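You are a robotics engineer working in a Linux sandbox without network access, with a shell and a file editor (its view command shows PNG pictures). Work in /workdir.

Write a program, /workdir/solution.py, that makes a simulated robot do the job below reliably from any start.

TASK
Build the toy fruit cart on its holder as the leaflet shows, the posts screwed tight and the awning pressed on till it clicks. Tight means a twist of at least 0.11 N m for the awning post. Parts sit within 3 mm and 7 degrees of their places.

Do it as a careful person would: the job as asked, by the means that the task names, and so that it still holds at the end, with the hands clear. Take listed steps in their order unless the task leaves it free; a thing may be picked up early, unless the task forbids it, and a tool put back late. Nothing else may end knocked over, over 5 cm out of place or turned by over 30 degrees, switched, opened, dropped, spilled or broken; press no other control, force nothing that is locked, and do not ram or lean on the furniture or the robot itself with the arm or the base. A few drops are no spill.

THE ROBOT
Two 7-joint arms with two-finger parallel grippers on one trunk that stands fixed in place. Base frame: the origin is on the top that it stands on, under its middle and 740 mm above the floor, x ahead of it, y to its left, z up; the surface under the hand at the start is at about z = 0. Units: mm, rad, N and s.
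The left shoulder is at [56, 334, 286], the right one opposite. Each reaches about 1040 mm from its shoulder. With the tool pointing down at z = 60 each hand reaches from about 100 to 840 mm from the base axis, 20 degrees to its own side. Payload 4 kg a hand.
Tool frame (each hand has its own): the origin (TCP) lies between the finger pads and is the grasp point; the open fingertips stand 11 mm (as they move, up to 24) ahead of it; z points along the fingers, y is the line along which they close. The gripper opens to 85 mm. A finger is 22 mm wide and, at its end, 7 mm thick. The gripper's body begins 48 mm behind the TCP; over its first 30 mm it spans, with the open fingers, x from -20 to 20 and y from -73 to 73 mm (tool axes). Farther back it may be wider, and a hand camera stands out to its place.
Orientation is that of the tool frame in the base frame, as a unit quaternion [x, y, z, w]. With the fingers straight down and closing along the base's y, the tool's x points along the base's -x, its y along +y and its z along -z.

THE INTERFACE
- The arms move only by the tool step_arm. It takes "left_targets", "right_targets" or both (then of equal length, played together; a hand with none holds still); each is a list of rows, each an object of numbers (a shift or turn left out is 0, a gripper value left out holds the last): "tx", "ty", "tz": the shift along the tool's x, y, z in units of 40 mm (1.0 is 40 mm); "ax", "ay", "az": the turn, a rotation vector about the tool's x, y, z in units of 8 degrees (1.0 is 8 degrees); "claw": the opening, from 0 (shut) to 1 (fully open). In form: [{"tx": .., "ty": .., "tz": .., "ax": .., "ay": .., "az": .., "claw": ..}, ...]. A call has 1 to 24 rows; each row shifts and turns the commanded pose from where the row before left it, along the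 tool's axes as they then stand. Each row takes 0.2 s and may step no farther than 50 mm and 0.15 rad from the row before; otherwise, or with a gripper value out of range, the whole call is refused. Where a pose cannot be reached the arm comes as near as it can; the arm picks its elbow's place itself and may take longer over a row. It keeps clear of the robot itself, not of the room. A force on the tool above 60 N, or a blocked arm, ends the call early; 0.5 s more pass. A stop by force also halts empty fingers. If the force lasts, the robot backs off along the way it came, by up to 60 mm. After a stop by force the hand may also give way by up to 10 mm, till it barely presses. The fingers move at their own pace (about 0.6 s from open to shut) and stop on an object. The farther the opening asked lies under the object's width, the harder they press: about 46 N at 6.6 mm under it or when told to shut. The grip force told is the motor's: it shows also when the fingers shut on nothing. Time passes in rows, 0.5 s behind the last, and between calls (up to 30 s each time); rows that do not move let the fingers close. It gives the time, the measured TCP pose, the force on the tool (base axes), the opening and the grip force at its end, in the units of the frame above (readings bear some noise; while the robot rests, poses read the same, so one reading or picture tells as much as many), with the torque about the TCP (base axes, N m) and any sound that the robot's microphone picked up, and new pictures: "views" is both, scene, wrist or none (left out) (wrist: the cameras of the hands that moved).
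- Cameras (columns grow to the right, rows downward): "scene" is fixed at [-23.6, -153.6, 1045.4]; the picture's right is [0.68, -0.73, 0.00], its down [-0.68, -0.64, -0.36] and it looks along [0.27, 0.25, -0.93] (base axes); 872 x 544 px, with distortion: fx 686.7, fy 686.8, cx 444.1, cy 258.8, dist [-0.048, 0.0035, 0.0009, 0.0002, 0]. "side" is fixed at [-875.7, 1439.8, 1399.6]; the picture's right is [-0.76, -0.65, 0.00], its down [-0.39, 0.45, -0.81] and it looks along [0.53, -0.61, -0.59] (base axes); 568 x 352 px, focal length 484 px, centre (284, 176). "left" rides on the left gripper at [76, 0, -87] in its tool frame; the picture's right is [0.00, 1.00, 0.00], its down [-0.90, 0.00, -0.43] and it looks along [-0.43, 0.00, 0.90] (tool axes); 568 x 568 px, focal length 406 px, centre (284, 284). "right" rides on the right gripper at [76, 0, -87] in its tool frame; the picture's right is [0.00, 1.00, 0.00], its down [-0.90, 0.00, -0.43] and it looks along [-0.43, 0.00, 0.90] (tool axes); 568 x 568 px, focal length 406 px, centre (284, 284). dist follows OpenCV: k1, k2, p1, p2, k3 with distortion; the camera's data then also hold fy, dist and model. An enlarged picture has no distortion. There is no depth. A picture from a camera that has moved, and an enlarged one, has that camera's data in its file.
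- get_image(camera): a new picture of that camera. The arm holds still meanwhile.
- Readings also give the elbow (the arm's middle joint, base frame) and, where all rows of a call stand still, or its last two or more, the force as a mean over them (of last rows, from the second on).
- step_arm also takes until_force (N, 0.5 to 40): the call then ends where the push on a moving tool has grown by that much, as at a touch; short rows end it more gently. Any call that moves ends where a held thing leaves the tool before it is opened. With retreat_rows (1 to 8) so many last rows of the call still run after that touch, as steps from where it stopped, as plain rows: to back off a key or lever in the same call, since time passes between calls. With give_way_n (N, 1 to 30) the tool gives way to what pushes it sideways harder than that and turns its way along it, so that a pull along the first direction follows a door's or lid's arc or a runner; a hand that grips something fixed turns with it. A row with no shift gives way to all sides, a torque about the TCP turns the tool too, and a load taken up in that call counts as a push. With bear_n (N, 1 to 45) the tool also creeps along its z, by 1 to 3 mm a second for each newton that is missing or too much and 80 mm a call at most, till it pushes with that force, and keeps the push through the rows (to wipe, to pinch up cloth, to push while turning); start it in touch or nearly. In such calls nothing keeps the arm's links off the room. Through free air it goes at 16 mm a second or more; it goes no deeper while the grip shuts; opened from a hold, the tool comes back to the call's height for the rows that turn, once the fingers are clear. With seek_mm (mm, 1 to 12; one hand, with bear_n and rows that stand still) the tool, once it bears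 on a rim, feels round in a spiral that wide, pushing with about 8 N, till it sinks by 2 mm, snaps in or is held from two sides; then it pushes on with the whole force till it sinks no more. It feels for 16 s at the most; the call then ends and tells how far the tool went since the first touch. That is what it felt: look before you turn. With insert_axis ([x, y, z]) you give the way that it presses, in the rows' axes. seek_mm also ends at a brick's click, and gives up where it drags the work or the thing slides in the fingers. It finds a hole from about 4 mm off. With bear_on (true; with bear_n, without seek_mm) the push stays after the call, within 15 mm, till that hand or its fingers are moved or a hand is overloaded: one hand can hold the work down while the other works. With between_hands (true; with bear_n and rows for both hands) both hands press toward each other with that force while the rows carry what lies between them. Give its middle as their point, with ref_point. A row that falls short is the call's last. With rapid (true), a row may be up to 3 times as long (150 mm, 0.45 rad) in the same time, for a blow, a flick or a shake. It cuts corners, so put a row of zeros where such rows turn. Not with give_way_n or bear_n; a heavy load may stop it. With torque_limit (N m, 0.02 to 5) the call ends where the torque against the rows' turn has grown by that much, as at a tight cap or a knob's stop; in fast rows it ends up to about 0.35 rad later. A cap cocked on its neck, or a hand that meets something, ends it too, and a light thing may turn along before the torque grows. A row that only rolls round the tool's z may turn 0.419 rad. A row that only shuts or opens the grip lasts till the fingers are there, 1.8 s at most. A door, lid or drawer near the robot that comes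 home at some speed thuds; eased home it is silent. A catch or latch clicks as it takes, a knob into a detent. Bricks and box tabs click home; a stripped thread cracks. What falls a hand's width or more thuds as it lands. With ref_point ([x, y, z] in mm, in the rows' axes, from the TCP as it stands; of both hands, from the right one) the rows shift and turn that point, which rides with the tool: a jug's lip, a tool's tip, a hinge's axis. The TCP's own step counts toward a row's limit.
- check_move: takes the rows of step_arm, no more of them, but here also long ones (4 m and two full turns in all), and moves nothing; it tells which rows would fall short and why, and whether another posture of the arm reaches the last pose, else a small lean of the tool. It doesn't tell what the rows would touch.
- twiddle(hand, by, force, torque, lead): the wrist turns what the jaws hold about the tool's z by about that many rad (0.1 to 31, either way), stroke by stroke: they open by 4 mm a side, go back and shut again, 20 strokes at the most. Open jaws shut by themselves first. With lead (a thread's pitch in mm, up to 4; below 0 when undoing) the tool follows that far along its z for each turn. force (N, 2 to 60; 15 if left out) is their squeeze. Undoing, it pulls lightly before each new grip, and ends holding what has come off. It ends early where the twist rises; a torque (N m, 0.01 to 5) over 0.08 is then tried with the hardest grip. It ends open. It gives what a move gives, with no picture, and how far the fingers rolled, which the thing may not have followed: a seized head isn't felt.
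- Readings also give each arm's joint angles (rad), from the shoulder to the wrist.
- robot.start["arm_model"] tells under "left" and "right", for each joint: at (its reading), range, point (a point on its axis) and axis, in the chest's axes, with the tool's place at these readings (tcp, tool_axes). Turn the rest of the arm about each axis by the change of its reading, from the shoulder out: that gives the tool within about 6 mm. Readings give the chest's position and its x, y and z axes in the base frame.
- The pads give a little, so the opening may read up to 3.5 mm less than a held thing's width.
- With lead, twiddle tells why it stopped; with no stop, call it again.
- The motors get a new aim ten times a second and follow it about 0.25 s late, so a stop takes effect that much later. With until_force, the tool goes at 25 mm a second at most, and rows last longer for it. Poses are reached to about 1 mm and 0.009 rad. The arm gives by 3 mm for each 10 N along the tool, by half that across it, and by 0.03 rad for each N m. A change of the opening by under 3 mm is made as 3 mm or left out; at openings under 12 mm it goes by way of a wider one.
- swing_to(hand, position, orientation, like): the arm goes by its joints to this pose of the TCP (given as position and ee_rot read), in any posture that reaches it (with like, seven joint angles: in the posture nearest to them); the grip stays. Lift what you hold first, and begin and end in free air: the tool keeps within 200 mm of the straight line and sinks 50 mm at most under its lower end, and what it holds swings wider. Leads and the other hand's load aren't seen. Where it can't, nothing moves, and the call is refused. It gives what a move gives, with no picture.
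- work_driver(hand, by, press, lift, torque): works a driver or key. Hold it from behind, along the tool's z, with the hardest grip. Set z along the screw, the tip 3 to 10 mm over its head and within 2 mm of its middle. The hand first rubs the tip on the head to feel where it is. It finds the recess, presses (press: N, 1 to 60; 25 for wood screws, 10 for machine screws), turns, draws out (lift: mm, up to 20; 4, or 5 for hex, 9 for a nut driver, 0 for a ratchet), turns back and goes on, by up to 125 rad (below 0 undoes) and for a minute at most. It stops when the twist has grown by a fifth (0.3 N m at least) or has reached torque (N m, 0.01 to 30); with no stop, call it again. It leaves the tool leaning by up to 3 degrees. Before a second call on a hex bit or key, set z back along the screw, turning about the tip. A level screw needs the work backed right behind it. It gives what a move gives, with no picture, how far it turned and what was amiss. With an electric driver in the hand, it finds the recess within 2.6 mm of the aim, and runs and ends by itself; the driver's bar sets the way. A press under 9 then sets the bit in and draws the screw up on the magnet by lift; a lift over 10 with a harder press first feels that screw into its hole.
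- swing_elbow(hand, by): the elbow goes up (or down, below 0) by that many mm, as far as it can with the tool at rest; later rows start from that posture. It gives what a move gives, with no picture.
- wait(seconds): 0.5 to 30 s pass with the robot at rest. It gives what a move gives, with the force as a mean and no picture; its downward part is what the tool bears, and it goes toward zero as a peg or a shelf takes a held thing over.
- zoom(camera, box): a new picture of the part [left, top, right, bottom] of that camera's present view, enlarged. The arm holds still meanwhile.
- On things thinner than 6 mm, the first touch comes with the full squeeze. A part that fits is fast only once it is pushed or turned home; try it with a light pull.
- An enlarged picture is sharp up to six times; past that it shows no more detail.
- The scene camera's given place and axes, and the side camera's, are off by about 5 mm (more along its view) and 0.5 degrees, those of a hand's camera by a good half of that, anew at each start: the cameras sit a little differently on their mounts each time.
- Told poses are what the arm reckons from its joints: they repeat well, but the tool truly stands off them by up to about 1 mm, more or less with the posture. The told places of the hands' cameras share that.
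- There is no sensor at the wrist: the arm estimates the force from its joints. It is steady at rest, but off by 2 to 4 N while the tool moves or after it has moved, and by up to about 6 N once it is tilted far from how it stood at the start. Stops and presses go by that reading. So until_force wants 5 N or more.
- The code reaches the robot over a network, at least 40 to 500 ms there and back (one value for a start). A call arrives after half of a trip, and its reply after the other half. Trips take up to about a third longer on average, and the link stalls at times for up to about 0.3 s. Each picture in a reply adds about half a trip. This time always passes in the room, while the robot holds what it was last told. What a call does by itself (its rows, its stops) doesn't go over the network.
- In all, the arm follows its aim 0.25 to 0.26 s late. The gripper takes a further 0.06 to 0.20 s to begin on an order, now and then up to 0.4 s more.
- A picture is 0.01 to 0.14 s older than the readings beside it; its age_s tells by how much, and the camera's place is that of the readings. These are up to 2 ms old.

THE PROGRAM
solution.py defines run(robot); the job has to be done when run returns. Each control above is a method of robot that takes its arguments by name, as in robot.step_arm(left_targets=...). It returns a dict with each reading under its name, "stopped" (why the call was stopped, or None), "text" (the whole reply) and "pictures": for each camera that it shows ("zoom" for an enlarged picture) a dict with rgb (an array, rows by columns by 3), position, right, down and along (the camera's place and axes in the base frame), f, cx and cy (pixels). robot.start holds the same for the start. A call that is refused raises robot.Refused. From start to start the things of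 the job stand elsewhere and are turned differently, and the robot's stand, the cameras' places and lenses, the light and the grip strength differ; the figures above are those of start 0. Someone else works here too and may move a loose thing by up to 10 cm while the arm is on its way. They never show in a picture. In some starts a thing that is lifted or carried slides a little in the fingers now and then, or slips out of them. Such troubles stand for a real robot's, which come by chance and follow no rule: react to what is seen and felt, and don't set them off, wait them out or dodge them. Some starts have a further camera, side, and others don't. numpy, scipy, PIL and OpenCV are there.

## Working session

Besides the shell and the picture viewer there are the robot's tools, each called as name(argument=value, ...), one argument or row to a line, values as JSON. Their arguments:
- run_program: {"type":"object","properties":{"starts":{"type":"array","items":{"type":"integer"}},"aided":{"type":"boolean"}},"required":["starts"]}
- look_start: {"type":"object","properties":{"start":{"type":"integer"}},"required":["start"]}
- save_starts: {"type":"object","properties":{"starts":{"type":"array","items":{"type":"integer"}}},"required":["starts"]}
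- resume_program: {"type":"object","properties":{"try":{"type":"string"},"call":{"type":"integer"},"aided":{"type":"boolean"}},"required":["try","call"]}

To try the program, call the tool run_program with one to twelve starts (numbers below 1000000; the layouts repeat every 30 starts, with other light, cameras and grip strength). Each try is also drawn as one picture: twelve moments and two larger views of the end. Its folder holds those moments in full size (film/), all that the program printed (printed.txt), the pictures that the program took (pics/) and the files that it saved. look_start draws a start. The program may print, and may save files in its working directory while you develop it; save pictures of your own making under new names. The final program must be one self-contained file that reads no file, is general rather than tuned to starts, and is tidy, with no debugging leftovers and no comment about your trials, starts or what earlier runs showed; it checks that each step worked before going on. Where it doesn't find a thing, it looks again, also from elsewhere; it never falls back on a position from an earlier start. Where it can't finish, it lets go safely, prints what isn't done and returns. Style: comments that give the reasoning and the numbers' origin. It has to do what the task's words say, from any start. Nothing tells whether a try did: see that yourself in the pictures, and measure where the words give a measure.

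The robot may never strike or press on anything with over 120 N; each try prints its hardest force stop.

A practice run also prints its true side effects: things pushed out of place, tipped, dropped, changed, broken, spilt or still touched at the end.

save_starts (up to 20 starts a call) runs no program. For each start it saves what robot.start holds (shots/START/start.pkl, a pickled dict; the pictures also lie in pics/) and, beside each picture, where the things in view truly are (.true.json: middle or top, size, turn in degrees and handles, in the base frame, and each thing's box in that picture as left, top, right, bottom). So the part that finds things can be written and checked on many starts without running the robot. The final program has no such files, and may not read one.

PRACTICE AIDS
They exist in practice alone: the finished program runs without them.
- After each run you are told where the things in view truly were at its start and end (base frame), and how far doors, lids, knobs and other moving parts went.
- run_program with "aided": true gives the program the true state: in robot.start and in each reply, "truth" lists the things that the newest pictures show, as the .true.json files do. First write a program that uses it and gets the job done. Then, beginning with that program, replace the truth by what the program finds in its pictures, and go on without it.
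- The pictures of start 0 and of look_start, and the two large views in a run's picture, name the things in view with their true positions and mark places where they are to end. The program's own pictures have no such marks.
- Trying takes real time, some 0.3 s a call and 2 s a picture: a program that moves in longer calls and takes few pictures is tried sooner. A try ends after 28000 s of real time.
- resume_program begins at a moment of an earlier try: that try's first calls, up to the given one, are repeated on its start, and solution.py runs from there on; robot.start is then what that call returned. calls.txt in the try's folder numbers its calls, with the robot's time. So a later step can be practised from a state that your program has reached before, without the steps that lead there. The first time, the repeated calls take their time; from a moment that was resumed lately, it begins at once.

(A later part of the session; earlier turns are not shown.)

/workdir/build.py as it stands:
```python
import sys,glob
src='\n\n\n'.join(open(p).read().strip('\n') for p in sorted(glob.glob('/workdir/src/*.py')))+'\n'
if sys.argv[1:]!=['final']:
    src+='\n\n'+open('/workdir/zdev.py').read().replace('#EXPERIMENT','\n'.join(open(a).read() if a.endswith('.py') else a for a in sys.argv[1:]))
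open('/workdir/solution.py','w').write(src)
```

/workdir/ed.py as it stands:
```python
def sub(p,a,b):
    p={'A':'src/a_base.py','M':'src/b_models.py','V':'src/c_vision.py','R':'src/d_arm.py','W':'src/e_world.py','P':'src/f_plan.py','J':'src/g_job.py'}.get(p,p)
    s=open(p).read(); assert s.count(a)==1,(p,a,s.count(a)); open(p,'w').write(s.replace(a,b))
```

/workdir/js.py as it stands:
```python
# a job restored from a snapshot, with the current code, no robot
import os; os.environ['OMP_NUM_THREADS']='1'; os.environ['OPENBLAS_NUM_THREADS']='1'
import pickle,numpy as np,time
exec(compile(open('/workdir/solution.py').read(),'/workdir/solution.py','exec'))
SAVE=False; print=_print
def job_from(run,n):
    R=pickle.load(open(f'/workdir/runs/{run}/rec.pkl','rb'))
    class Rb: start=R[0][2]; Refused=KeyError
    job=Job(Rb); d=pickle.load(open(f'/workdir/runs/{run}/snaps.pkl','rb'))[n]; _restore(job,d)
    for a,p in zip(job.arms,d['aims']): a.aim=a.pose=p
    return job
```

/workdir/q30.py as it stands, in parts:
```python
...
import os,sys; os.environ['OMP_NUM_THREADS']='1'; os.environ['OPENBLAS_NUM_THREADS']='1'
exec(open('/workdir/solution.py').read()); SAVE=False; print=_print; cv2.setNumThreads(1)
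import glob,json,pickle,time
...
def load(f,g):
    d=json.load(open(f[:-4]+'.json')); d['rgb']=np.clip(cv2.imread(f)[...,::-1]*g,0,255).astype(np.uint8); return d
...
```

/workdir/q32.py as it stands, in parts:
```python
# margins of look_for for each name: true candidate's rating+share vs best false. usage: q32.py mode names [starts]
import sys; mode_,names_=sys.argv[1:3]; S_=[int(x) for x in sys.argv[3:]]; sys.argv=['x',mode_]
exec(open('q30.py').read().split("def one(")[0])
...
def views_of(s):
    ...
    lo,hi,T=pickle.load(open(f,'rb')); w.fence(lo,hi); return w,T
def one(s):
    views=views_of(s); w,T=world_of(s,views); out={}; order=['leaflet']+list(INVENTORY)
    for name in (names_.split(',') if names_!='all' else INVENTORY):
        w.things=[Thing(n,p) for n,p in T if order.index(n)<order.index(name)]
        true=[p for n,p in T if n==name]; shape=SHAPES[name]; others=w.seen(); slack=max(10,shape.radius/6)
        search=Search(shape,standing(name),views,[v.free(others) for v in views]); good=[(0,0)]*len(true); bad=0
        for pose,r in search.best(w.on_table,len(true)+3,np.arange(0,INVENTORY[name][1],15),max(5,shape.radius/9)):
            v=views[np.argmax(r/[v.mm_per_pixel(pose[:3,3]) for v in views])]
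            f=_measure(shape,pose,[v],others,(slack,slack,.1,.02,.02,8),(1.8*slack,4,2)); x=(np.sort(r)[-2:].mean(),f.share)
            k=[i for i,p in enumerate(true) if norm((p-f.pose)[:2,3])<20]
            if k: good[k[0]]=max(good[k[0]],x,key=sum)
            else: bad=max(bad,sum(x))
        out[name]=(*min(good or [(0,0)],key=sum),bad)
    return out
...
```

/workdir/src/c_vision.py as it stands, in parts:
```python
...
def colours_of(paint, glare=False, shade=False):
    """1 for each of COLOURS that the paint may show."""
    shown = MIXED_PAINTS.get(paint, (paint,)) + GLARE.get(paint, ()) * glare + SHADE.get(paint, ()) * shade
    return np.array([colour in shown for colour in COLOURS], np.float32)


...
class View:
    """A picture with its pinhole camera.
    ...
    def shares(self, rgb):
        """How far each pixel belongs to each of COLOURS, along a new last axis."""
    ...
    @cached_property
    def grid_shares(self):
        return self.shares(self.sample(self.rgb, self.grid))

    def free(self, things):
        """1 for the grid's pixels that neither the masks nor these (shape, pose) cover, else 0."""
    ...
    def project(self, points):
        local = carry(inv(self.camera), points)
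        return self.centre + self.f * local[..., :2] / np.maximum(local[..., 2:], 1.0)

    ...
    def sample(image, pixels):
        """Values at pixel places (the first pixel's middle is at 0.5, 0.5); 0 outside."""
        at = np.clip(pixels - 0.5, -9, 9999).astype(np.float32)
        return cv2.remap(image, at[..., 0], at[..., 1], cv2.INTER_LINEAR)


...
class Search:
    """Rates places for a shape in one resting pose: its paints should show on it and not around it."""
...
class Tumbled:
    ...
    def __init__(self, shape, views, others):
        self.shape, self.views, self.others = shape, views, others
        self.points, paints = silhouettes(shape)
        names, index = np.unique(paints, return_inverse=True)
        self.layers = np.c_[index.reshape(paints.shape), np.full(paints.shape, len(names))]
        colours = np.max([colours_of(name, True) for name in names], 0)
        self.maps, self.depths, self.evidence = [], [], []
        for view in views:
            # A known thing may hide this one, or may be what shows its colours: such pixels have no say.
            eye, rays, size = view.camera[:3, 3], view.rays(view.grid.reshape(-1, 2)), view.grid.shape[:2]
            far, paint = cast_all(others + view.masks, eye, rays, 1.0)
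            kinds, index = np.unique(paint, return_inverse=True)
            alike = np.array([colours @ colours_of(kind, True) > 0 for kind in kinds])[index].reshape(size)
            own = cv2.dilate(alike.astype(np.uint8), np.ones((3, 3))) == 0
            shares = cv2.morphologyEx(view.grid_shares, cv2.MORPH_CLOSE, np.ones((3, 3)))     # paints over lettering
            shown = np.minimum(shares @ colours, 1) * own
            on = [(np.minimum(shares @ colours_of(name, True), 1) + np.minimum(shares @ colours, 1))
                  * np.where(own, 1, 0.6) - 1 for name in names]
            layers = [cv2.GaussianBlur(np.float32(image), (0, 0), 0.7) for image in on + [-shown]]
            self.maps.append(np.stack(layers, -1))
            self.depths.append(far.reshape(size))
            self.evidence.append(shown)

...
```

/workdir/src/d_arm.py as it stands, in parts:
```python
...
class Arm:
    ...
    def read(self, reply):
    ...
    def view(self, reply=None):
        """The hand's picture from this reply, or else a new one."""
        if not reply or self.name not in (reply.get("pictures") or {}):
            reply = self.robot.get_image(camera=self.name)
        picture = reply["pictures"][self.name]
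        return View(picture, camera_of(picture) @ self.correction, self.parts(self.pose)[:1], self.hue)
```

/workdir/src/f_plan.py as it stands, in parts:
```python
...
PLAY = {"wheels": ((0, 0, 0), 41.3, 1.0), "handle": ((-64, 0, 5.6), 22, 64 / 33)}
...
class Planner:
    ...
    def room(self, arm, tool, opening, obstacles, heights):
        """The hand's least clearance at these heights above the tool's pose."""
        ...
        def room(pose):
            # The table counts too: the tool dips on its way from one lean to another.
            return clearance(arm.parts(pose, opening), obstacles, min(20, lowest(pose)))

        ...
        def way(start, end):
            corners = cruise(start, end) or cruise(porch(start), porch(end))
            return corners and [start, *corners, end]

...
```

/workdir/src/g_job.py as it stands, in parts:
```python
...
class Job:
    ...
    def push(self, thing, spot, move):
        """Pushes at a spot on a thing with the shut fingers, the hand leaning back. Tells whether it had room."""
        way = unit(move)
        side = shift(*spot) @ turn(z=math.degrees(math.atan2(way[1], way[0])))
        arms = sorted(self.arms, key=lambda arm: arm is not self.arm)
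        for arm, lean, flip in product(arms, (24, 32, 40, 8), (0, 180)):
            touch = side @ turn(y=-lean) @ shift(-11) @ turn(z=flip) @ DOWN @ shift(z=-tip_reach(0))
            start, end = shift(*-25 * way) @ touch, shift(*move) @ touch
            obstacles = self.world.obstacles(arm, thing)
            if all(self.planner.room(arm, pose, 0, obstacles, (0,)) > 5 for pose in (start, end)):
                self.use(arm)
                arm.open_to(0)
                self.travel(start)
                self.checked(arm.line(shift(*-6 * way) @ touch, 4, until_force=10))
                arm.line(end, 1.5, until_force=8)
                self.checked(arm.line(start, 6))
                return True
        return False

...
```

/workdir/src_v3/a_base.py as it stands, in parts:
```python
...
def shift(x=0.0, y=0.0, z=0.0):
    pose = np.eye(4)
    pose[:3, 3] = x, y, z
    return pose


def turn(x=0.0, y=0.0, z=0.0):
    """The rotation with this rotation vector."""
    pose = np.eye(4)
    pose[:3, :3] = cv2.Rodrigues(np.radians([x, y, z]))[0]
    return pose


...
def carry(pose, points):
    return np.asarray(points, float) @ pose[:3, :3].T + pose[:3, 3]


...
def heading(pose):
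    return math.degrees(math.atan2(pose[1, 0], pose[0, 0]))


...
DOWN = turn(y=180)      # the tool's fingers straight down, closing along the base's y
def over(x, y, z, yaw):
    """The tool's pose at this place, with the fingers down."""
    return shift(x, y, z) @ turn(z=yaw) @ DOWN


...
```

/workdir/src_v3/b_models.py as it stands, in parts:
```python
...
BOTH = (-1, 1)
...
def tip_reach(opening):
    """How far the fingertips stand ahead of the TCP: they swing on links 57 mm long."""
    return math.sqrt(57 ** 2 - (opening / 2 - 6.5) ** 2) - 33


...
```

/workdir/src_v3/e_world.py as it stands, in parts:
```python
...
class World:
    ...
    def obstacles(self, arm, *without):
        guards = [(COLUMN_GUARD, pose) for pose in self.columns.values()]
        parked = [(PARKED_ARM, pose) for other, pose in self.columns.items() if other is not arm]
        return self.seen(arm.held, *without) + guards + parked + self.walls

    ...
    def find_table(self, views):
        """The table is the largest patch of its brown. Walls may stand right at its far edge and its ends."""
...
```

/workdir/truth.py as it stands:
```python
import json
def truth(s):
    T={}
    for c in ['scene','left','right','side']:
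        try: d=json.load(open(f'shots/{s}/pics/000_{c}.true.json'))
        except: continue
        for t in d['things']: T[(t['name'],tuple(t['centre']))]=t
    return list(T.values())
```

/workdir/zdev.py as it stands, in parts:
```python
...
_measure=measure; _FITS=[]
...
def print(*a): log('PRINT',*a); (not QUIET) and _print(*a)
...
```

```bash
cd /workdir && ls /tmp/world*.pkl | wc -l; uptime; grep -n 'true_up\|== push\|== inspect\|== fit\|see_cart' runs/064_start357/log.txt | awk '/== fit 10/{p=1} p' | cut -c1-150 | head -0; awk '/== fit 9/{p=1} p' runs/064_start357/log.txt | grep 'true_up\|== push\|== inspect\|== fit\|until_force.: 8' | cut -c1-160 | head -50
```

```text
59
 07:41:49 up 1 day, 14:03,  0 users,  load average: 0.05, 0.16, 0.53
== fit 9
== inspect
   true_up holder [244.9 129.6 0.8 y-90.3 t0.0] d[ 0.24 -0.08  0.85 -0.04  0.    0.02] share 0.66 score 104.16 fit133
   true_up wheels [245.0 79.8 31.1 y91.2 t0.2] d[-0.22 -0.4  -0.11 -0.07 -0.04  0.92] share 0.67 score 277.34 fit135
   true_up wheels [243.8 179.6 31.0 y91.5 t0.2] d[-0.91 -0.17  0.12 -0.13 -0.29  1.29] share 0.66 score 256.33 fit136
   true_up handle [244.0 209.5 22.3 y-88.9 t0.8] d[-0.87 -0.43  1.26  2.01  0.17  0.76] share 0.75 score 173.38 fit137
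== push handle[244.0 209.5 22.3 y-88.9 t0.8]  
== fit 9
== inspect
   true_up holder [244.7 129.5 0.8 y-90.2 t0.0] d[ 0.02 -0.15  0.76  0.01  0.    0.07] share 0.67 score 103.52 fit152
   true_up wheels [244.9 79.7 30.9 y91.1 t0.0] d[-0.19 -0.44 -0.04  0.01  0.12  0.87] share 0.64 score 237.77 fit154
   true_up wheels [243.7 179.6 30.8 y91.4 t0.1] d[-0.87 -0.14  0.09 -0.02 -0.17  1.15] share 0.65 score 254.35 fit155
   true_up handle [243.8 209.5 22.1 y-89.0 t0.7] d[-0.04  0.06 -0.11  0.02  0.02 -0.05] share 0.81 score 198.91 fit156
== push handle[243.8 209.5 22.1 y-89.0 t0.7]  
== fit 10
== fit 11
== inspect
   true_up holder [244.8 129.4 0.4 y-90.3 t0.1] d[ 0.04 -0.21  0.44 -0.05 -0.01 -0.01] share 0.59 score 115.40 fit177
   true_up wheels [245.0 79.2 30.6 y90.6 t0.1] d[ 0.04 -0.46 -0.21 -0.01  0.19  0.75] share 0.57 score 183.77 fit179
   true_up wheels [244.4 179.1 30.9 y91.0 t0.2] d[-0.75 -0.17  0.14 -0.07 -0.2   1.11] share 0.57 score 191.77 fit180
```

```bash
cd /workdir && awk '/== fit 9/{p=1} p' runs/064_start357/log.txt | grep -A4 '== push' | cut -c1-170 | head -14; for r in runs/060_*; do awk -v r=$r '/^== nudge/{n=$3; getline; if ($0 !~ /^#/) f++; else d++} END{print r, "done",d+0,"noroom",f+0}' $r/log.txt; done; cat /tmp/margins.txt
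```

```text
== push handle[244.0 209.5 22.3 y-88.9 t0.8]  
== fit 9
== take green[178.2 -10.8 0.8 y-54.9 t0.4] left lean0 pitch0 flip0 ((0, 0, 12.5), 0, 0, 44) o58
#184 step_arm left n16 {'views': 'wrist'} t=1060 [178.2 -10.0 76.8 y-55.0 t0.6] w58.1 F[-0.2 -1.4  0.1] M[ 0.2  -0.1   0.02]   cpu2
   sight green [178.3 -11.3 0.5 y-55.0 t0.1] d[ 0.18 -0.55  0.53  0.09  0.06 -0.05] share 0.97 score 194.60 fit138
--
== push handle[243.8 209.5 22.1 y-89.0 t0.7]  
== fit 10
== take awning[498.4 -161.7 0.0 y39.2 t0.0] left lean0 pitch0 flip0 ((0, 0, 27.6), 4.6, 0, 19.8) o33.8
#202 step_arm left n22 {'views': 'wrist'} t=1104 [498.8 -160.8 81.7 y39.2 t0.3] w33.5 F[ 0.6 -1.   0.8] M[ 0.11  0.16 -0.04]   cpu2
   sight awning [498.3 -163.3 0.7 y38.6 t0.0] d[-0.02 -1.63  0.73 -0.02  0.04 -0.59] share 0.98 score 545.74 fit157
runs/060_start341 done 3 noroom 0
runs/060_start346 done 2 noroom 0
runs/060_start347 done 2 noroom 0
runs/060_start348 done 4 noroom 0
runs/060_start349 done 2 noroom 0
runs/060_start350 done 0 noroom 0
runs/060_start351 done 1 noroom 1
runs/060_start352 done 1 noroom 0
runs/060_start353 done 3 noroom 0
runs/060_start354 done 0 noroom 0
runs/060_start355 done 1 noroom 2
runs/060_start356 done 3 noroom 0
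```

```bash
cd /workdir && for r in 060_start351 060_start355; do awk '/^#/{n=$1} /^== nudge/{l=$0; getline; if ($0 !~ /^#/) print n,l}' runs/$r/log.txt; awk '/^#/{n=$1} /^== fit 1[01]/{print n,$0}' runs/$r/log.txt; done; python3 -c "
import pickle; S=pickle.load(open('runs/064_start357/snaps.pkl','rb')); print({n:d['step'] for n,d in S.items()})"
cat > q34.py <<'E'
exec(open('js.py').read())
import sys
def why(job,thing,sgn):
    spot,hw,lever=PLAY[thing.name]; way=sgn*job.cart[:3,1]; move=lever*1.5*way; spot=carry(thing.pose,spot)-hw*way
    side=shift(*spot)@turn(z=math.degrees(math.atan2(way[1],way[0]))); row=''
    for arm,lean,flip in product(job.arms,(-8,0,8,16,24,32,40),(0,180)):
        touch=side@turn(y=-lean)@shift(-11)@turn(z=flip)@DOWN@shift(z=-tip_reach(0))
        ob=job.world.obstacles(arm,thing)
        r=[job.planner.room(arm,p,0,ob,(0,)) for p in (shift(*-25*way)@touch,shift(*-10*way)@touch,shift(*move)@touch)]
        if max(r)>-np.inf: row+=f" {arm.name[0]}{lean}/{flip}:"+','.join(f'{x:.0f}' for x in r)
    print(thing.name,spot.round(),way.round(1),row)
for run in sys.argv[1:]:
    S=pickle.load(open(f'runs/{run}/snaps.pkl','rb')); n=min(n for n in S if S[n]['step']==10); job=job_from(run,n); print(run)
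    for t in job.world.things:
        if t.name in PLAY:
            for s in BOTH:
                if (s*job.cart[:3,1])[0]>0 or t.name=='handle': why(job,t,s)
E
timeout 200 python3 q34.py 064_start357 060_start351 060_start355
```

```text
#330 == nudge handle[345.5 110.3 21.4 y-92.4 t1.1] 
#348 == fit 10
#368 == fit 11
#249 == nudge handle[294.0 60.4 22.1 y-92.6 t1.3] 
#292 == nudge handle[294.6 61.3 22.0 y-92.6 t1.1] 
#249 == fit 10
#274 == fit 11
{121: 3, 133: 3, 157: 4, 162: 4, 178: 5, 202: 6, 229: 7, 239: 7, 270: 8, 287: 9, 304: 9, 322: 10, 340: 11}
064_start357
wheels [204.  80.  31.] [1. 0. 0.]  l-8/0:5,5,3 l-8/180:7,8,3 l0/0:12,5,5 l0/180:7,7,8 l8/0:12,12,6 l8/180:7,7,7 l40/0:5,5,5 r-8/0:5,5,3 r-8/180:7,8,3 r0/0:12,5,5 r0/180:7,7,8 r8/0:12,12,6 r8/180:7,7,7 r16/0:12,12,10 r16/180:12,11,10 r24/0:12,12,9 r24/180:12,12,9 r32/0:5,5,5 r32/180:12,12,8 r40/0:5,5,5 r40/180:12,12,9
wheels [203. 179.  31.] [1. 0. 0.]  r-8/0:5,5,2 r-8/180:7,8,2 r0/0:12,5,5 r0/180:7,7,9 r8/0:12,12,6 r8/180:7,7,7 r16/0:12,12,10 r16/180:12,11,10 r24/0:12,12,9 r24/180:12,12,9 r32/0:12,12,8 r32/180:12,12,8 r40/0:12,12,9 r40/180:12,12,9
handle [265. 274.  27.] [-1. -0. -0.]  l8/0:10,11,12 l16/0:6,10,12 l24/0:4,6,12 l32/0:-1,2,7 l40/0:-inf,-inf,2 r-8/0:12,-1,-11 r-8/180:12,-1,-11 r0/0:12,12,1 r0/180:12,12,1 r8/0:10,11,12 r8/180:9,11,12 r16/0:6,10,12 r16/180:6,10,12 r24/0:4,6,12 r24/180:4,6,12 r32/0:-inf,-inf,7 r32/180:-inf,-inf,7
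handle [221. 273.  27.] [1. 0. 0.]  r-8/0:-11,1,-10 r-8/180:12,1,-10 r0/0:-20,-6,-7 r0/180:12,12,3 r8/0:-23,-20,-12 r8/180:-11,-11,0 r16/0:-42,-34,-25 r16/180:-42,-34,-25 r24/0:-53,-52,-51 r24/180:-53,-52,-51 r32/0:-10,-52,-53 r32/180:-10,-52,-53 r40/0:-8,-38,-44 r40/180:-8,-5,-44
060_start351
wheels [305. -19.  30.] [1. 0. 0.]  l-8/0:5,5,3 l-8/180:7,9,3 l0/0:12,5,5 l0/180:7,7,8 l8/0:12,12,6 l8/180:7,7,7 l16/0:12,12,10 l16/180:12,11,10 l24/0:12,12,9 l24/180:12,12,9 l32/0:12,12,8 l32/180:12,12,8 l40/0:12,12,9 l40/180:12,12,9 r-8/0:5,5,3 r-8/180:7,9,3 r0/0:12,5,5 r0/180:7,7,8 r8/0:12,12,6 r8/180:7,7,7 r16/0:12,12,10 r16/180:12,11,10 r24/0:12,12,9 r24/180:12,12,9 r32/0:12,12,8 r32/180:12,12,8 r40/0:12,-inf,-inf
wheels [305.  80.  30.] [1. 0. 0.]  l-8/0:5,5,3 l-8/180:7,9,3 l0/0:12,5,5 l0/180:7,7,8 l8/0:12,12,6 l8/180:7,7,7 l16/0:12,12,9 l16/180:12,11,9 r-8/0:5,5,3 r-8/180:7,9,3 r0/0:12,5,5 r0/180:7,7,8 r8/0:12,12,6 r8/180:7,7,7 r16/0:12,12,9 r16/180:12,11,9 r24/0:12,12,8 r24/180:12,12,8 r32/0:12,12,8 r32/180:12,12,8 r40/0:12,12,8 r40/180:12,12,8
handle [370. 175.  26.] [-1. -0. -0.]  l-8/0:12,1,-10 l-8/180:12,1,-10 l0/0:12,12,4 l0/180:12,12,4 l8/0:8,12,12 l8/180:8,12,12 l16/0:8,12,12 l16/180:8,12,12 l24/0:3,11,12 l32/0:-1,6,12 l40/0:-inf,-inf,6 r-8/0:12,1,-10 r-8/180:12,1,-10 r0/0:12,12,4 r0/180:12,12,4 r8/0:8,12,12 r8/180:8,12,12 r16/0:8,12,12 r16/180:8,12,12 r24/0:3,11,12 r24/180:3,11,12 r32/0:-inf,6,12 r32/180:-inf,6,12
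handle [326. 174.  26.] [1. 0. 0.]  l-8/0:12,-2,-12 l-8/180:12,-2,-12 l0/0:12,12,0 l0/180:12,12,0 r-8/0:12,-2,-12 r-8/180:12,-2,-12 r0/0:12,12,0 r0/180:12,12,0 r8/0:12,12,11 r8/180:12,12,11 r16/0:12,12,12 r16/180:12,12,12 r24/0:12,12,12 r24/180:12,12,12 r32/0:12,12,12 r32/180:12,12,12 r40/0:12,12,12 r40/180:12,12,12
060_start355
wheels [254. -69.  30.] [ 1.  0. -0.]  l-8/0:4,4,2 l-8/180:6,8,2 l0/0:12,4,4 l0/180:6,6,9 l8/0:12,12,6 l8/180:7,6,6 l16/0:12,12,9 l16/180:12,11,9 l24/0:12,12,8 l24/180:12,12,8 l32/0:4,12,8 l32/180:12,12,8 l40/0:-5,-5,2 l40/180:12,12,8 r-8/0:4,4,2 r-8/180:6,8,2 r0/0:12,4,4 r0/180:6,6,9 r8/0:12,12,6 r8/180:7,6,6 r16/0:12,12,9 r16/180:12,11,9 r24/0:12,12,8 r24/180:12,12,8 r40/0:-5,-inf,-inf
wheels [254.  31.  31.] [ 1.  0. -0.]  l-8/0:4,4,3 l-8/180:6,9,3 l0/0:12,4,4 l0/180:6,6,7 l8/0:12,12,6 l8/180:7,6,6 l16/0:12,12,9 l16/180:12,10,9 l24/0:7,12,8 l24/180:12,12,8 l32/0:-3,12,7 l32/180:12,12,7 l40/0:-13,-7,2 r-8/0:4,4,3 r-8/180:6,9,3 r0/0:12,4,4 r0/180:6,6,7 r8/0:12,12,6 r8/180:7,6,6 r16/0:12,12,9 r16/180:12,10,9 r24/0:7,12,8 r24/180:12,12,8 r32/0:-3,12,7 r32/180:12,12,7 r40/0:-13,-7,2 r40/180:-8,4,8
handle [319. 124.  26.] [-1. -0.  0.]  l-8/0:2,-3,-10 l-8/180:2,-3,-10 l0/0:5,-3,-3 l0/180:5,-3,-3 l8/0:5,-3,-3 l8/180:5,-3,-3 l16/0:5,-3,-3 l16/180:5,-3,-3 l24/0:4,-2,-3 l24/180:4,-2,-3 l32/0:-1,-2,-3 l32/180:2,-2,-3 r-8/0:2,-3,-10 r-8/180:2,-3,-10 r0/0:5,-3,-3 r0/180:5,-3,-3 r8/0:5,-3,-3 r8/180:5,-3,-3 r16/0:5,-3,-3 r16/180:5,-3,-3 r24/0:4,-2,-3 r24/180:4,-2,-3 r32/0:-1,-2,-3 r32/180:2,-2,-3
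handle [275. 124.  26.] [ 1.  0. -0.]  l-8/0:12,-1,-11 l-8/180:12,-1,-11 l0/0:12,12,1 l0/180:12,12,1 r-8/0:12,-1,-11 r-8/180:12,-1,-11 r0/0:12,12,1 r0/180:12,12,1 r8/0:12,12,12 r8/180:12,12,12 r16/0:12,12,12 r16/180:12,12,12 r24/0:12,12,12 r24/180:12,12,12 r32/0:12,12,12 r32/180:12,12,12 r40/0:12,12,12 r40/180:12,12,12
```

```bash
cd /workdir && sed -i 's/product(arms, (24, 32, 40, 8), (0, 180))/product(arms, (24, 32, 16, 40, 8), (0, 180))/' src/g_job.py && ps -eo pid,ppid,stat,etime,time,rss,cmd | grep q32 | grep -v grep | cut -c1-150; free -m | head -2; dmesg 2>/dev/null | tail -3; cat /tmp/margins.txt
```

```text
22321     1 S          25:50 00:00:00   388 timeout 2400 python3 q32.py plain all
               total        used        free      shared  buff/cache   available
Mem:            3984        3777         142          13         312         207
```

```bash
cd /workdir && kill 22321 22323 22325 22447; sleep 1; python3 build.py; sed -i 's/SAVE=False; print=_print; cv2/SAVE=False; print=_print; measure=_measure; cv2/' q30.py; time timeout 570 python3 q32.py plain all
```

```text
awning      rating [0.55 0.58 0.68] share [0.83 0.85 0.93] sum [1.42 1.46 1.61] false [1.07 1.32 1.36] margin [0.24 0.3 ] [315, 346, 364]
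chassis     rating [0.67 0.73 0.83] share [0.42 0.68 0.86] sum [1.19 1.46 1.68] false [0.83 1.1  1.14] margin [0.25 0.49] [360, 357, 348]
wheels      rating [0.18 0.33 0.43] share [0.65 0.66 0.72] sum [0.86 1.01 1.17] false [0.38 0.6  0.88] margin [0.25 0.37] [313, 343, 330]
post        rating [0.46 0.49 0.56] share [0.86 0.9  0.98] sum [1.32 1.46 1.53] false [0.61 0.96 1.37] margin [0.14 0.59] [322, 315, 364]
handle      rating [0.26 0.34 0.6 ] share [0.63 0.7  0.83] sum [0.98 1.14 1.4 ] false [0.5  0.66 0.9 ] margin [0.45 0.58] [322, 352, 355]
purple      rating [0.31 0.36 0.55] share [0.49 0.52 0.78] sum [0.97 1.03 1.32] false [0.   0.   0.88] margin [0.52 1.03] [364, 336, 347]
orange      rating [0.21 0.26 0.46] share [0.38 0.44 0.72] sum [0.86 0.91 1.11] false [0.   0.   0.88] margin [0.44 0.91] [305, 356, 338]
green       rating [0.31 0.39 0.55] share [0.45 0.54 0.81] sum [1.04 1.08 1.37] false [0.   0.03 0.75] margin [0.62 1.03] [317, 331, 345]
deck        rating [0.79 0.83 0.88] share [0.75 0.85 0.98] sum [1.54 1.75 1.85] false [1.03 1.23 1.32] margin [0.49 0.58] [315, 336, 355]
holder      rating [0.55 0.65 0.8 ] share [0.74 0.81 0.88] sum [1.44 1.47 1.66] false [1.03 1.22 1.33] margin [0.36 0.45] [335, 334, 359]
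sign        rating [0.09 0.24 0.33] share [0.66 0.82 0.98] sum [0.8  1.08 1.3 ] false [0.41 0.8  0.99] margin [0.25 0.55] [350, 327, 312]
carton      rating [0.17 0.3  0.51] share [0.39 0.56 0.89] sum [0.92 1.02 1.34] false [0.8  1.02 1.2 ] margin [0.08 0.31] [356, 366, 322]
wheel rest  rating [0.13 0.52 0.73] share [0.68 0.83 1.  ] sum [0.99 1.39 1.73] false [0.96 1.19 1.32] margin [0.27 0.38] [327, 357, 346]
sign rest   rating [0.26 0.3  0.45] share [0.59 0.74 0.96] sum [0.85 1.04 1.41] false [0.  0.  0.8] margin [0.56 0.97] [358, 328, 361]
real	6m45.501s
user	12m11.764s
sys	0m24.146s
```

```bash
cd /workdir && cat > patch.py <<'E'
_si=Search.__init__; VAR=os.environ.get('VAR','')
def _init(self,shape,rest,views,frees):
    _si(self,shape,rest,views,frees); names=np.unique(self.paints)
    def m(view,name,free):
        im=np.minimum(view.grid_shares@colours_of(name,'g' in VAR),1)
        if 'c' in VAR and name=='cream': im=cv2.morphologyEx(im,cv2.MORPH_CLOSE,np.ones((3,3)))
        return cv2.GaussianBlur(im*free,(0,0),0.7)
    self.maps=[{n:m(v,n,f) for n in names} for v,f in zip(views,frees)]
Search.__init__=_init
E
S="350 327 312 319 329 338 368 367 353 366 352 351 332 305 315 322 328 340 346 357"
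for mode in plain cast; do for V in - g c gc; do echo -n "$mode $V: "; VAR=$V timeout 200 python3 q32.py $mode sign $S; done; done
```

```text
plain -: sign        rating [0.09 0.23 0.33] share [0.66 0.71 0.96] sum [0.8  0.97 1.28] false [0.41 0.69 0.87] margin [0.4  0.53] [350, 327, 312]
plain g: sign        rating [0. 0. 0.] share [0. 0. 0.] sum [0. 0. 0.] false [1.05 1.25 1.29] margin [-1.29 -1.23] [327, 319, 338]
plain c: sign        rating [0.16 0.29 0.37] share [0.7  0.81 0.94] sum [1.07 1.08 1.32] false [0.55 1.01 1.03] margin [0.2  0.24] [350, 327, 368]
plain gc: sign        rating [0. 0. 0.] share [0. 0. 0.] sum [0. 0. 0.] false [1.03 1.34 1.34] margin [-1.34 -1.24] [327, 319, 338]
cast -: sign        rating [0.   0.   0.29] share [0.   0.   0.95] sum [0.   0.   1.19] false [0.43 0.73 1.03] margin [-0.71 -0.44] [319, 329, 338]
cast g: sign        rating [0. 0. 0.] share [0. 0. 0.] sum [0. 0. 0.] false [1.08 1.22 1.24] margin [-1.24 -1.22] [327, 319, 338]
cast c: sign        rating [0.23 0.28 0.38] share [0.68 0.82 0.93] sum [1.06 1.13 1.28] false [0.63 1.03 1.04] margin [0.15 0.22] [327, 329, 319]
cast gc: sign        rating [0.   0.   0.19] share [0.   0.   0.36] sum [0.   0.   0.59] false [1.11 1.31 1.32] margin [-1.31 -1.23] [327, 319, 338]
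```

```bash
cd /workdir && sed -i 's/            else: bad=max(bad,sum(x))/            else:\n                bad=max(bad,sum(x))\n                if os.environ.get("SHOW") and sum(x)>0.8: print(s,name,"false",_fmt(f.pose),np.array(x),"count",f.count,"true",_fmt(true[0]),"nearest",min((round(norm(carry(p,SHAPES[n].middle)[:2]-f.pose[:2,3])),n) for n,p in T),flush=True)/' q32.py; S="350 327 312 319 329 338 368 367 353 366 352 351 332 305 315 322 328 340 346 357"; SHOW=1 VAR=c timeout 200 python3 q32.py plain sign $S | cut -c1-170
```

```text
350 sign false [453.8 108.4 4.0 y66.4 t0.0] [0.18 0.69] count 75 true [464.3 130.4 4.0 y70.4 t0.0] nearest (24, 'sign')
319 sign false [363.0 141.8 4.0 y67.4 t0.0] [0.18 0.85] count 34 true [372.1 167.4 4.0 y66.7 t0.0] nearest (27, 'sign')
352 sign false [395.5 227.6 4.0 y90.4 t0.0] [0.15 0.81] count 56 true [341.8 144.9 4.0 y92.2 t0.0] nearest (54, 'wheel rest')
340 sign false [424.9 269.5 4.0 y123.2 t0.0] [0.18 0.83] count 106 true [405.0 249.4 4.0 y123.4 t0.0] nearest (28, 'sign')
346 sign false [477.2 64.5 4.0 y99.7 t0.0] [0.29 0.57] count 21 true [469.9 90.8 4.0 y94.2 t0.0] nearest (27, 'sign')
sign        rating [0.16 0.29 0.37] share [0.7  0.81 0.94] sum [1.07 1.08 1.32] false [0.55 1.01 1.03] margin [0.2  0.24] [350, 327, 368]
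```

```bash
cd /workdir && cat > patch.py <<'E'
if os.environ.get('VAR')=='all':
    def _gs(self): return cv2.morphologyEx(self.shares(self.sample(self.rgb,self.grid)),cv2.MORPH_CLOSE,np.ones((3,3)))
    View.grid_shares=cached_property(_gs); View.grid_shares.__set_name__(View,'grid_shares')
E
time VAR=all timeout 575 python3 q32.py plain all
```

```text
awning      rating [0.56 0.62 0.7 ] share [0.83 0.85 0.93] sum [1.44 1.49 1.63] false [1.08 1.34 1.37] margin [0.25 0.3 ] [315, 364, 316]
chassis     rating [0.7  0.76 0.87] share [0.59 0.69 0.86] sum [1.5  1.53 1.71] false [0.83 1.09 1.11] margin [0.5  0.64] [348, 356, 326]
wheels      rating [0.25 0.35 0.46] share [0.65 0.66 0.72] sum [0.92 1.07 1.2 ] false [0.39 0.6  0.9 ] margin [0.29 0.49] [313, 343, 366]
post        rating [0.47 0.5  0.56] share [0.86 0.91 0.97] sum [1.32 1.47 1.54] false [0.71 0.98 1.4 ] margin [0.12 0.58] [322, 364, 329]
handle      rating [0.29 0.35 0.65] share [0.63 0.7  0.84] sum [1.06 1.23 1.44] false [0.6  0.75 0.95] margin [0.46 0.52] [322, 352, 355]
purple      rating [0.43 0.45 0.63] share [0.44 0.5  0.78] sum [1.03 1.13 1.36] false [0. 0. 0.] margin [1.03 1.13] [364, 337, 367]
orange      rating [0.38 0.4  0.57] share [0.44 0.47 0.74] sum [0.98 1.06 1.27] false [0.  0.  0.9] margin [0.61 1.  ] [335, 365, 333]
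green       rating [0.43 0.47 0.6 ] share [0.46 0.53 0.78] sum [1.05 1.11 1.38] false [0. 0. 0.] margin [1.05 1.11] [321, 352, 345]
deck        rating [0.81 0.85 0.9 ] share [0.75 0.88 0.98] sum [1.58 1.77 1.87] false [1.05 1.24 1.33] margin [0.55 0.61] [315, 355, 324]
holder      rating [0.66 0.69 0.83] share [0.74 0.82 0.89] sum [1.46 1.53 1.71] false [1.09 1.23 1.36] margin [0.34 0.41] [335, 334, 343]
sign        rating [0.16 0.3  0.39] share [0.7  0.84 0.98] sum [1.07 1.21 1.33] false [0.55 0.96 1.03] margin [0.2  0.35] [350, 327, 313]
carton      rating [0.21 0.33 0.58] share [0.41 0.58 0.88] sum [1.   1.09 1.41] false [0.82 1.13 1.3 ] margin [-0.02  0.31] [329, 366, 327]
wheel rest  rating [0.19 0.57 0.79] share [0.68 0.84 1.  ] sum [1.14 1.46 1.78] false [1.01 1.24 1.35] margin [0.17 0.37] [357, 327, 346]
sign rest   rating [0.29 0.32 0.47] share [0.6  0.72 0.96] sum [0.89 1.09 1.44] false [0. 0. 0.] margin [0.89 1.09] [358, 320, 328]
real	6m36.908s
user	12m25.147s
sys	0m23.991s
```

```bash
cd /workdir && rm patch.py && python3 - <<'E'
from ed import sub
sub('V','''    def grid_shares(self):
        return self.shares(self.sample(self.rgb, self.grid))
''','''    def grid_shares(self):
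        """The shares at the grid's pixels. Small gaps in a colour, such as lettering, are painted over."""
        return cv2.morphologyEx(self.shares(self.sample(self.rgb, self.grid)), cv2.MORPH_CLOSE, np.ones((3, 3)))
''')
sub('V','''            shares = cv2.morphologyEx(view.grid_shares, cv2.MORPH_CLOSE, np.ones((3, 3)))     # paints over lettering
            shown = np.minimum(shares @ colours, 1) * own
            on = [(np.minimum(shares @ colours_of(name, True), 1) + np.minimum(shares @ colours, 1))
                  * np.where(own, 1, 0.6) - 1 for name in names]
''','''            shares = view.grid_shares
            shown = np.minimum(shares @ colours, 1) * own
            on = [(np.minimum(shares @ colours_of(name, True), 1) + np.minimum(shares @ colours, 1))
                  * np.where(own, 1, 0.6) - 1 for name in names]
''')
E
python3 build.py; (timeout 570 python3 q30.py plain > /tmp/plain.txt 2>&1; wc -l < /tmp/plain.txt; grep -v 'missing\[\] \[\]' /tmp/plain.txt; grep -E ':[0-9][0-9]' /tmp/plain.txt | cut -c1-200)
```

```text
60
327 [-160. -470.] [640. 760.] missing[] ['carton'] 
340 [-110. -510.] [700. 730.] missing[] ['carton'] leaflet:17 chassis:7
318 [-100. -610.] [690. 600.] missing[] [] leaflet:23
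321 [ -60. -560.] [740. 650.] missing[] [] leaflet:25
322 [-100. -600.] [680. 600.] missing[] [] handle:11
323 [ -60. -560.] [740. 650.] missing[] [] leaflet:34
324 [ -60. -560.] [730. 650.] missing[] [] leaflet:44
326 [ -60. -650.] [740. 570.] missing[] [] wheels:10 post:7 green:8
328 [ -60. -650.] [740. 570.] missing[] [] leaflet:30 handle:8 orange:9 sign rest:9
331 [-120. -610.] [680. 600.] missing[] [] leaflet:22
333 [ -60. -650.] [730. 560.] missing[] [] leaflet:29
334 [ -60. -570.] [740. 650.] missing[] [] leaflet:52 purple:8
335 [-100. -600.] [680. 600.] missing[] [] leaflet:19
340 [-110. -510.] [700. 730.] missing[] ['carton'] leaflet:17 chassis:7
351 [ -60. -560.] [740. 650.] missing[] [] leaflet:104 orange:7 deck:275
352 [-100. -620.] [690. 600.] missing[] [] handle:14
353 [ -60. -560.] [730. 670.] missing[] [] leaflet:45
355 [-120. -610.] [680. 610.] missing[] [] chassis:8 wheels:8 handle:10
362 [ -50. -550.] [750. 650.] missing[] [] sign rest:10
364 [ -70. -560.] [730. 660.] missing[] [] leaflet:47 orange:7
365 [-120. -620.] [680. 610.] missing[] [] leaflet:65
368 [-110. -620.] [680. 610.] missing[] [] wheels:7 handle:9 green:12
```

```bash
cd /workdir && (timeout 570 python3 q30.py cast > /tmp/cast.txt 2>&1; wc -l < /tmp/cast.txt; grep -v 'missing\[\] \[\]' /tmp/cast.txt; grep -E ':[0-9][0-9]' /tmp/cast.txt | cut -c1-200); cut -d']' -f1,2 /tmp/plain.txt /tmp/cast.txt | tr -d '[]' | awk '{w=$4-$2; h=$5-$3; if(w<760||w>840||h<1180||h>1260) print}'
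```

```text
60
327 [-160. -470.] [640. 760.] missing[] ['carton'] 
340 [-100. -510.] [700. 730.] missing[] ['carton'] leaflet:17 chassis:7 [[0.79, 1.02, 1.21], [1.56, 1.05, 0.9], [0.86, 1.03, 1.32]]
351 [ -60. -560.] [740. 650.] missing[] ['carton'] leaflet:21 orange:7 [[1.28, 0.98, 0.85], [1.12, 0.87, 0.73], [1.35, 1.16, 1.04]]
321 [ -60. -560.] [740. 650.] missing[] [] leaflet:25 [[0.76, 0.98, 1.29], [1.35, 1.03, 0.89], [1.42, 1.09, 0.99]]
322 [-100. -600.] [680. 600.] missing[] [] handle:11 [[0.7, 0.88, 1.03], [0.67, 0.81, 1.03], [1.37, 1.07, 0.87]]
323 [ -60. -560.] [740. 650.] missing[] [] leaflet:34 [[1.46, 1.19, 0.88], [0.85, 0.96, 1.12], [1.06, 0.91, 0.81]]
324 [ -60. -560.] [730. 650.] missing[] [] leaflet:43 [[0.69, 0.93, 1.07], [0.62, 0.91, 0.95], [0.76, 0.99, 1.31]]
326 [ -60. -650.] [740. 570.] missing[] [] wheels:10 post:7 green:8 [[0.87, 1.04, 1.31], [0.76, 0.94, 1.11], [0.81, 0.97, 1.16]]
335 [-100. -600.] [680. 600.] missing[] [] leaflet:19 [[0.73, 0.99, 1.08], [0.65, 0.86, 1.12], [1.16, 1.05, 0.89]]
340 [-100. -510.] [700. 730.] missing[] ['carton'] leaflet:17 chassis:7 [[0.79, 1.02, 1.21], [1.56, 1.05, 0.9], [0.86, 1.03, 1.32]]
341 [ -80. -550.] [730. 660.] missing[] [] leaflet:32 [[1.44, 1.06, 0.97], [1.24, 1.08, 0.95], [1.01, 0.82, 0.75]]
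349 [ -60. -660.] [740. 560.] missing[] [] leaflet:21 deck:43 [[1.15, 0.87, 0.76], [0.86, 1.15, 1.34], [0.97, 1.15, 1.27]]
351 [ -60. -560.] [740. 650.] missing[] ['carton'] leaflet:21 orange:7 [[1.28, 0.98, 0.85], [1.12, 0.87, 0.73], [1.35, 1.16, 1.04]]
352 [-100. -620.] [690. 600.] missing[] [] handle:14 [[0.79, 1.04, 1.21], [0.79, 1.1, 1.35], [0.88, 0.98, 1.14]]
353 [ -60. -560.] [730. 670.] missing[] [] leaflet:45 [[0.9, 1.21, 1.17], [1.13, 0.74, 0.65], [0.8, 0.97, 1.09]]
355 [-120. -610.] [680. 610.] missing[] [] chassis:8 wheels:8 handle:10 [[0.72, 1.01, 1.14], [0.71, 0.9, 0.97], [1.25, 0.89, 0.74]]
358 [ -60. -660.] [730. 560.] missing[] [] sign rest:12 [[1.34, 1.04, 0.88], [1.08, 0.86, 0.75], [0.81, 1.12, 1.37]]
362 [ -50. -550.] [750. 650.] missing[] [] sign rest:10 [[1.09, 0.91, 0.71], [0.86, 1.12, 1.28], [0.72, 0.86, 1.02]]
364 [ -70. -560.] [730. 660.] missing[] [] leaflet:52 orange:7 [[1.15, 0.86, 0.73], [0.79, 0.99, 1.06], [1.04, 0.79, 0.68]]
368 [-110. -620.] [680. 610.] missing[] [] wheels:7 handle:9 green:12 [[1.29, 1.05, 0.84], [0.81, 1.04, 1.23], [0.82, 1.06, 1.32]]
346  -60. -660. 820. 580.
363 -260. -670. 760. 560.
```

```bash
cd /workdir && cat > q35.py <<'E'
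import sys; S_=[int(x) for x in sys.argv[1:]]; sys.argv=['x','plain','all']
exec(open('q32.py').read().split("def one(s)")[0].replace("S_=[int(x) for x in sys.argv[3:]]; ",""))
rows=[]
for s in S_:
    views=views_of(s); xs,ys=np.arange(-300,1100,10),np.arange(-1000,1000,10)
    points=np.stack(np.meshgrid(xs,ys,[0.0],indexing='ij'),-1)[:,:,0]; row=[]
    L=[x for x in truth(s%30) if x['name']=='leaflet'][0]; P=shift(*L['centre'][:2])@turn(z=L['yaw'])
    for close in (0,1):
        B=np.max([v.sample((v.grid_shares if close else v.shares(v.sample(v.rgb,v.grid)))@colours_of('wood')*v.free(()),v.project(points)/3) for v in views],0)
        b=cv2.morphologyEx((B>0.6).astype(np.uint8),cv2.MORPH_OPEN,np.ones((3,3)))
        im=np.dstack([b*200,np.clip(B,0,1)*255,b*200]).astype(np.uint8); im=cv2.resize(im,None,fx=2,fy=2,interpolation=0)
        c=(carry(P,[(-210,-96,0),(210,-96,0),(210,96,0),(-210,96,0)])[:,1::-1]-(-1000,-300))/5+1
        cv2.polylines(im,[c.astype(np.int32)],True,(0,0,255)); row.append(im[::-1,::-1])
    rows.append(np.vstack(row))
cv2.imwrite('v/brown.png',np.hstack(rows))
E
timeout 200 python3 q35.py 351 365 334 340
```

```text
(no output)
```

View /workdir/v/brown.png

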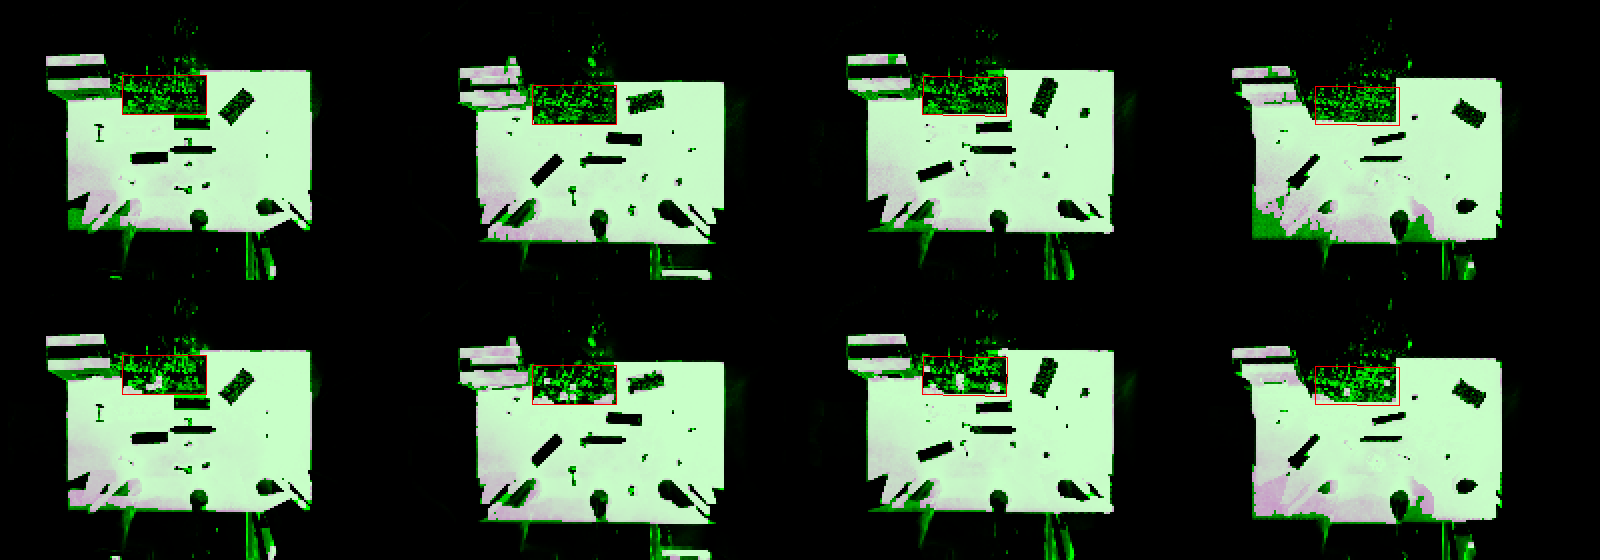

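```bash
cd /workdir && python3 - <<'E'
from ed import sub
sub('W','''        brown = np.max([view.sample(view.grid_shares @ colours_of("wood") * view.free(()), view.project(points) / 3)
                        for view in views], 0)
        brown = cv2.morphologyEx((brown > 0.6).astype(np.uint8), cv2.MORPH_OPEN, np.ones((3, 3)))
''','''        shown = [view.sample(view.grid_shares @ colours_of("wood") * view.free(()), view.project(points) / 3) > 0.6
                 for view in views]
        # Specks of brown, as in the leaflet's print, are wiped out before the views are put together.
        brown = np.max([cv2.morphologyEx(np.uint8(cells), cv2.MORPH_OPEN, np.ones((3, 3))) for cells in shown], 0)
''')
E
python3 build.py; cat > q36.py <<'E'
# table + leaflet + carton only
import sys; mode0=sys.argv[1]; S0=[int(x) for x in sys.argv[2:]]; sys.argv=['x',mode0,'all']
exec(open('q32.py').read().split("def one(s)")[0])
def one(s):
    views=views_of(s)
    class Rb: start=pickle.load(open(f'shots/{s%30}/start.pkl','rb'))
    w=Job(Rb).world; F=[]; global measure
    def measure(*a):
        f=_measure(*a); F.append((a[1],f)); return f
    w.find_table(views); L=[x for x in truth(s%30) if x['name']=='leaflet'][0]; p=w.things[0].pose; P=shift(*L['centre'][:2])@turn(z=L['yaw'])
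    return [s,*(w.high-w.low),*(inv(P)@F[0][0])[:2,3],heading(inv(P)@F[0][0]),*(inv(P)@p)[:2,3],heading(inv(P)@p),F[0][1].share]
if __name__=='__main__':
    with Pool(2) as p: A=np.array(p.map(one,S0 or list(best),1))
    print('s, size, coarse dx dy dyaw, fine dx dy dyaw, share')
    for q in(0,5,50,95,100): print(q,np.percentile(A[:,1:],q,axis=0))
    print(A[np.argsort(-norm(A[:,6:8],axis=1))[:4]]); print(A[np.argsort(-np.abs(A[:,1]-790))[:3]])
E
timeout 280 python3 q36.py plain; timeout 280 python3 q36.py cast
```

```text
s, size, coarse dx dy dyaw, fine dx dy dyaw, share
0 [ 780.   1200.    -22.43  -22.05  -21.    -16.72  -22.16  -21.46    0.08]
5 [ 780.   1200.    -10.01   -2.35  -15.05   -5.78   -4.25  -11.98    0.1 ]
50 [ 790.   1220.     -1.07   11.     -1.     -0.1     0.94   -0.11    0.36]
95 [ 800.5  1230.5     9.73   21.18    1.      3.78    4.75    0.4     0.54]
100 [ 880.   1240.     10.     41.96    1.      8.58   13.55    0.77    0.58]
[[ 321.    800.   1210.     10.    -19.    -20.     -2.01  -22.16  -18.56    0.08]
 [ 353.    790.   1230.      2.62  -22.05  -21.     -7.02  -20.12  -21.46    0.09]
 [ 351.    800.   1210.      0.     -9.    -15.     -7.21  -18.09  -17.55    0.09]
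 [ 340.    810.   1240.    -22.43   24.61   -4.    -16.72   -0.79   -0.61    0.29]]
[[ 346.    880.   1240.     10.     11.     -5.      5.19    4.92   -0.85    0.18]
 [ 340.    810.   1240.    -22.43   24.61   -4.    -16.72   -0.79   -0.61    0.29]
 [ 341.    810.   1210.     -5.     13.     -0.     -0.91    1.28    0.52    0.48]]
s, size, coarse dx dy dyaw, fine dx dy dyaw, share
0 [ 780.   1200.    -22.43  -32.22  -21.    -17.02  -23.98  -20.64    0.08]
5 [ 780.   1200.    -10.     -2.35  -15.     -5.22   -4.79  -11.94    0.1 ]
50 [ 790.   1220.      0.     11.     -1.5    -0.05    1.05   -0.11    0.38]
95 [ 800.   1230.      9.73   21.18    0.05    3.67    4.57    0.39    0.55]
100 [1020.   1240.     12.44   26.1     1.      6.43   13.15    0.67    0.57]
[[ 321.    800.   1210.      0.     -9.    -15.    -11.22  -23.98  -16.95    0.09]
 [ 353.    790.   1230.     12.44  -32.22  -21.     -5.11  -21.9   -20.64    0.08]
 [ 351.    800.   1210.      0.     -9.    -15.     -7.21  -18.24  -17.56    0.09]
 [ 340.    800.   1240.    -22.43   24.61   -4.    -17.02   -0.8    -0.62    0.3 ]]
[[ 363.   1020.   1230.     -2.21   11.96    1.     -1.17    1.06   -0.02    0.52]
 [ 341.    810.   1210.     -5.     13.     -0.     -0.75    1.26    0.55    0.49]
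 [ 305.    780.   1200.      0.     11.     -0.     -1.12   -0.56   -0.06    0.42]]
```

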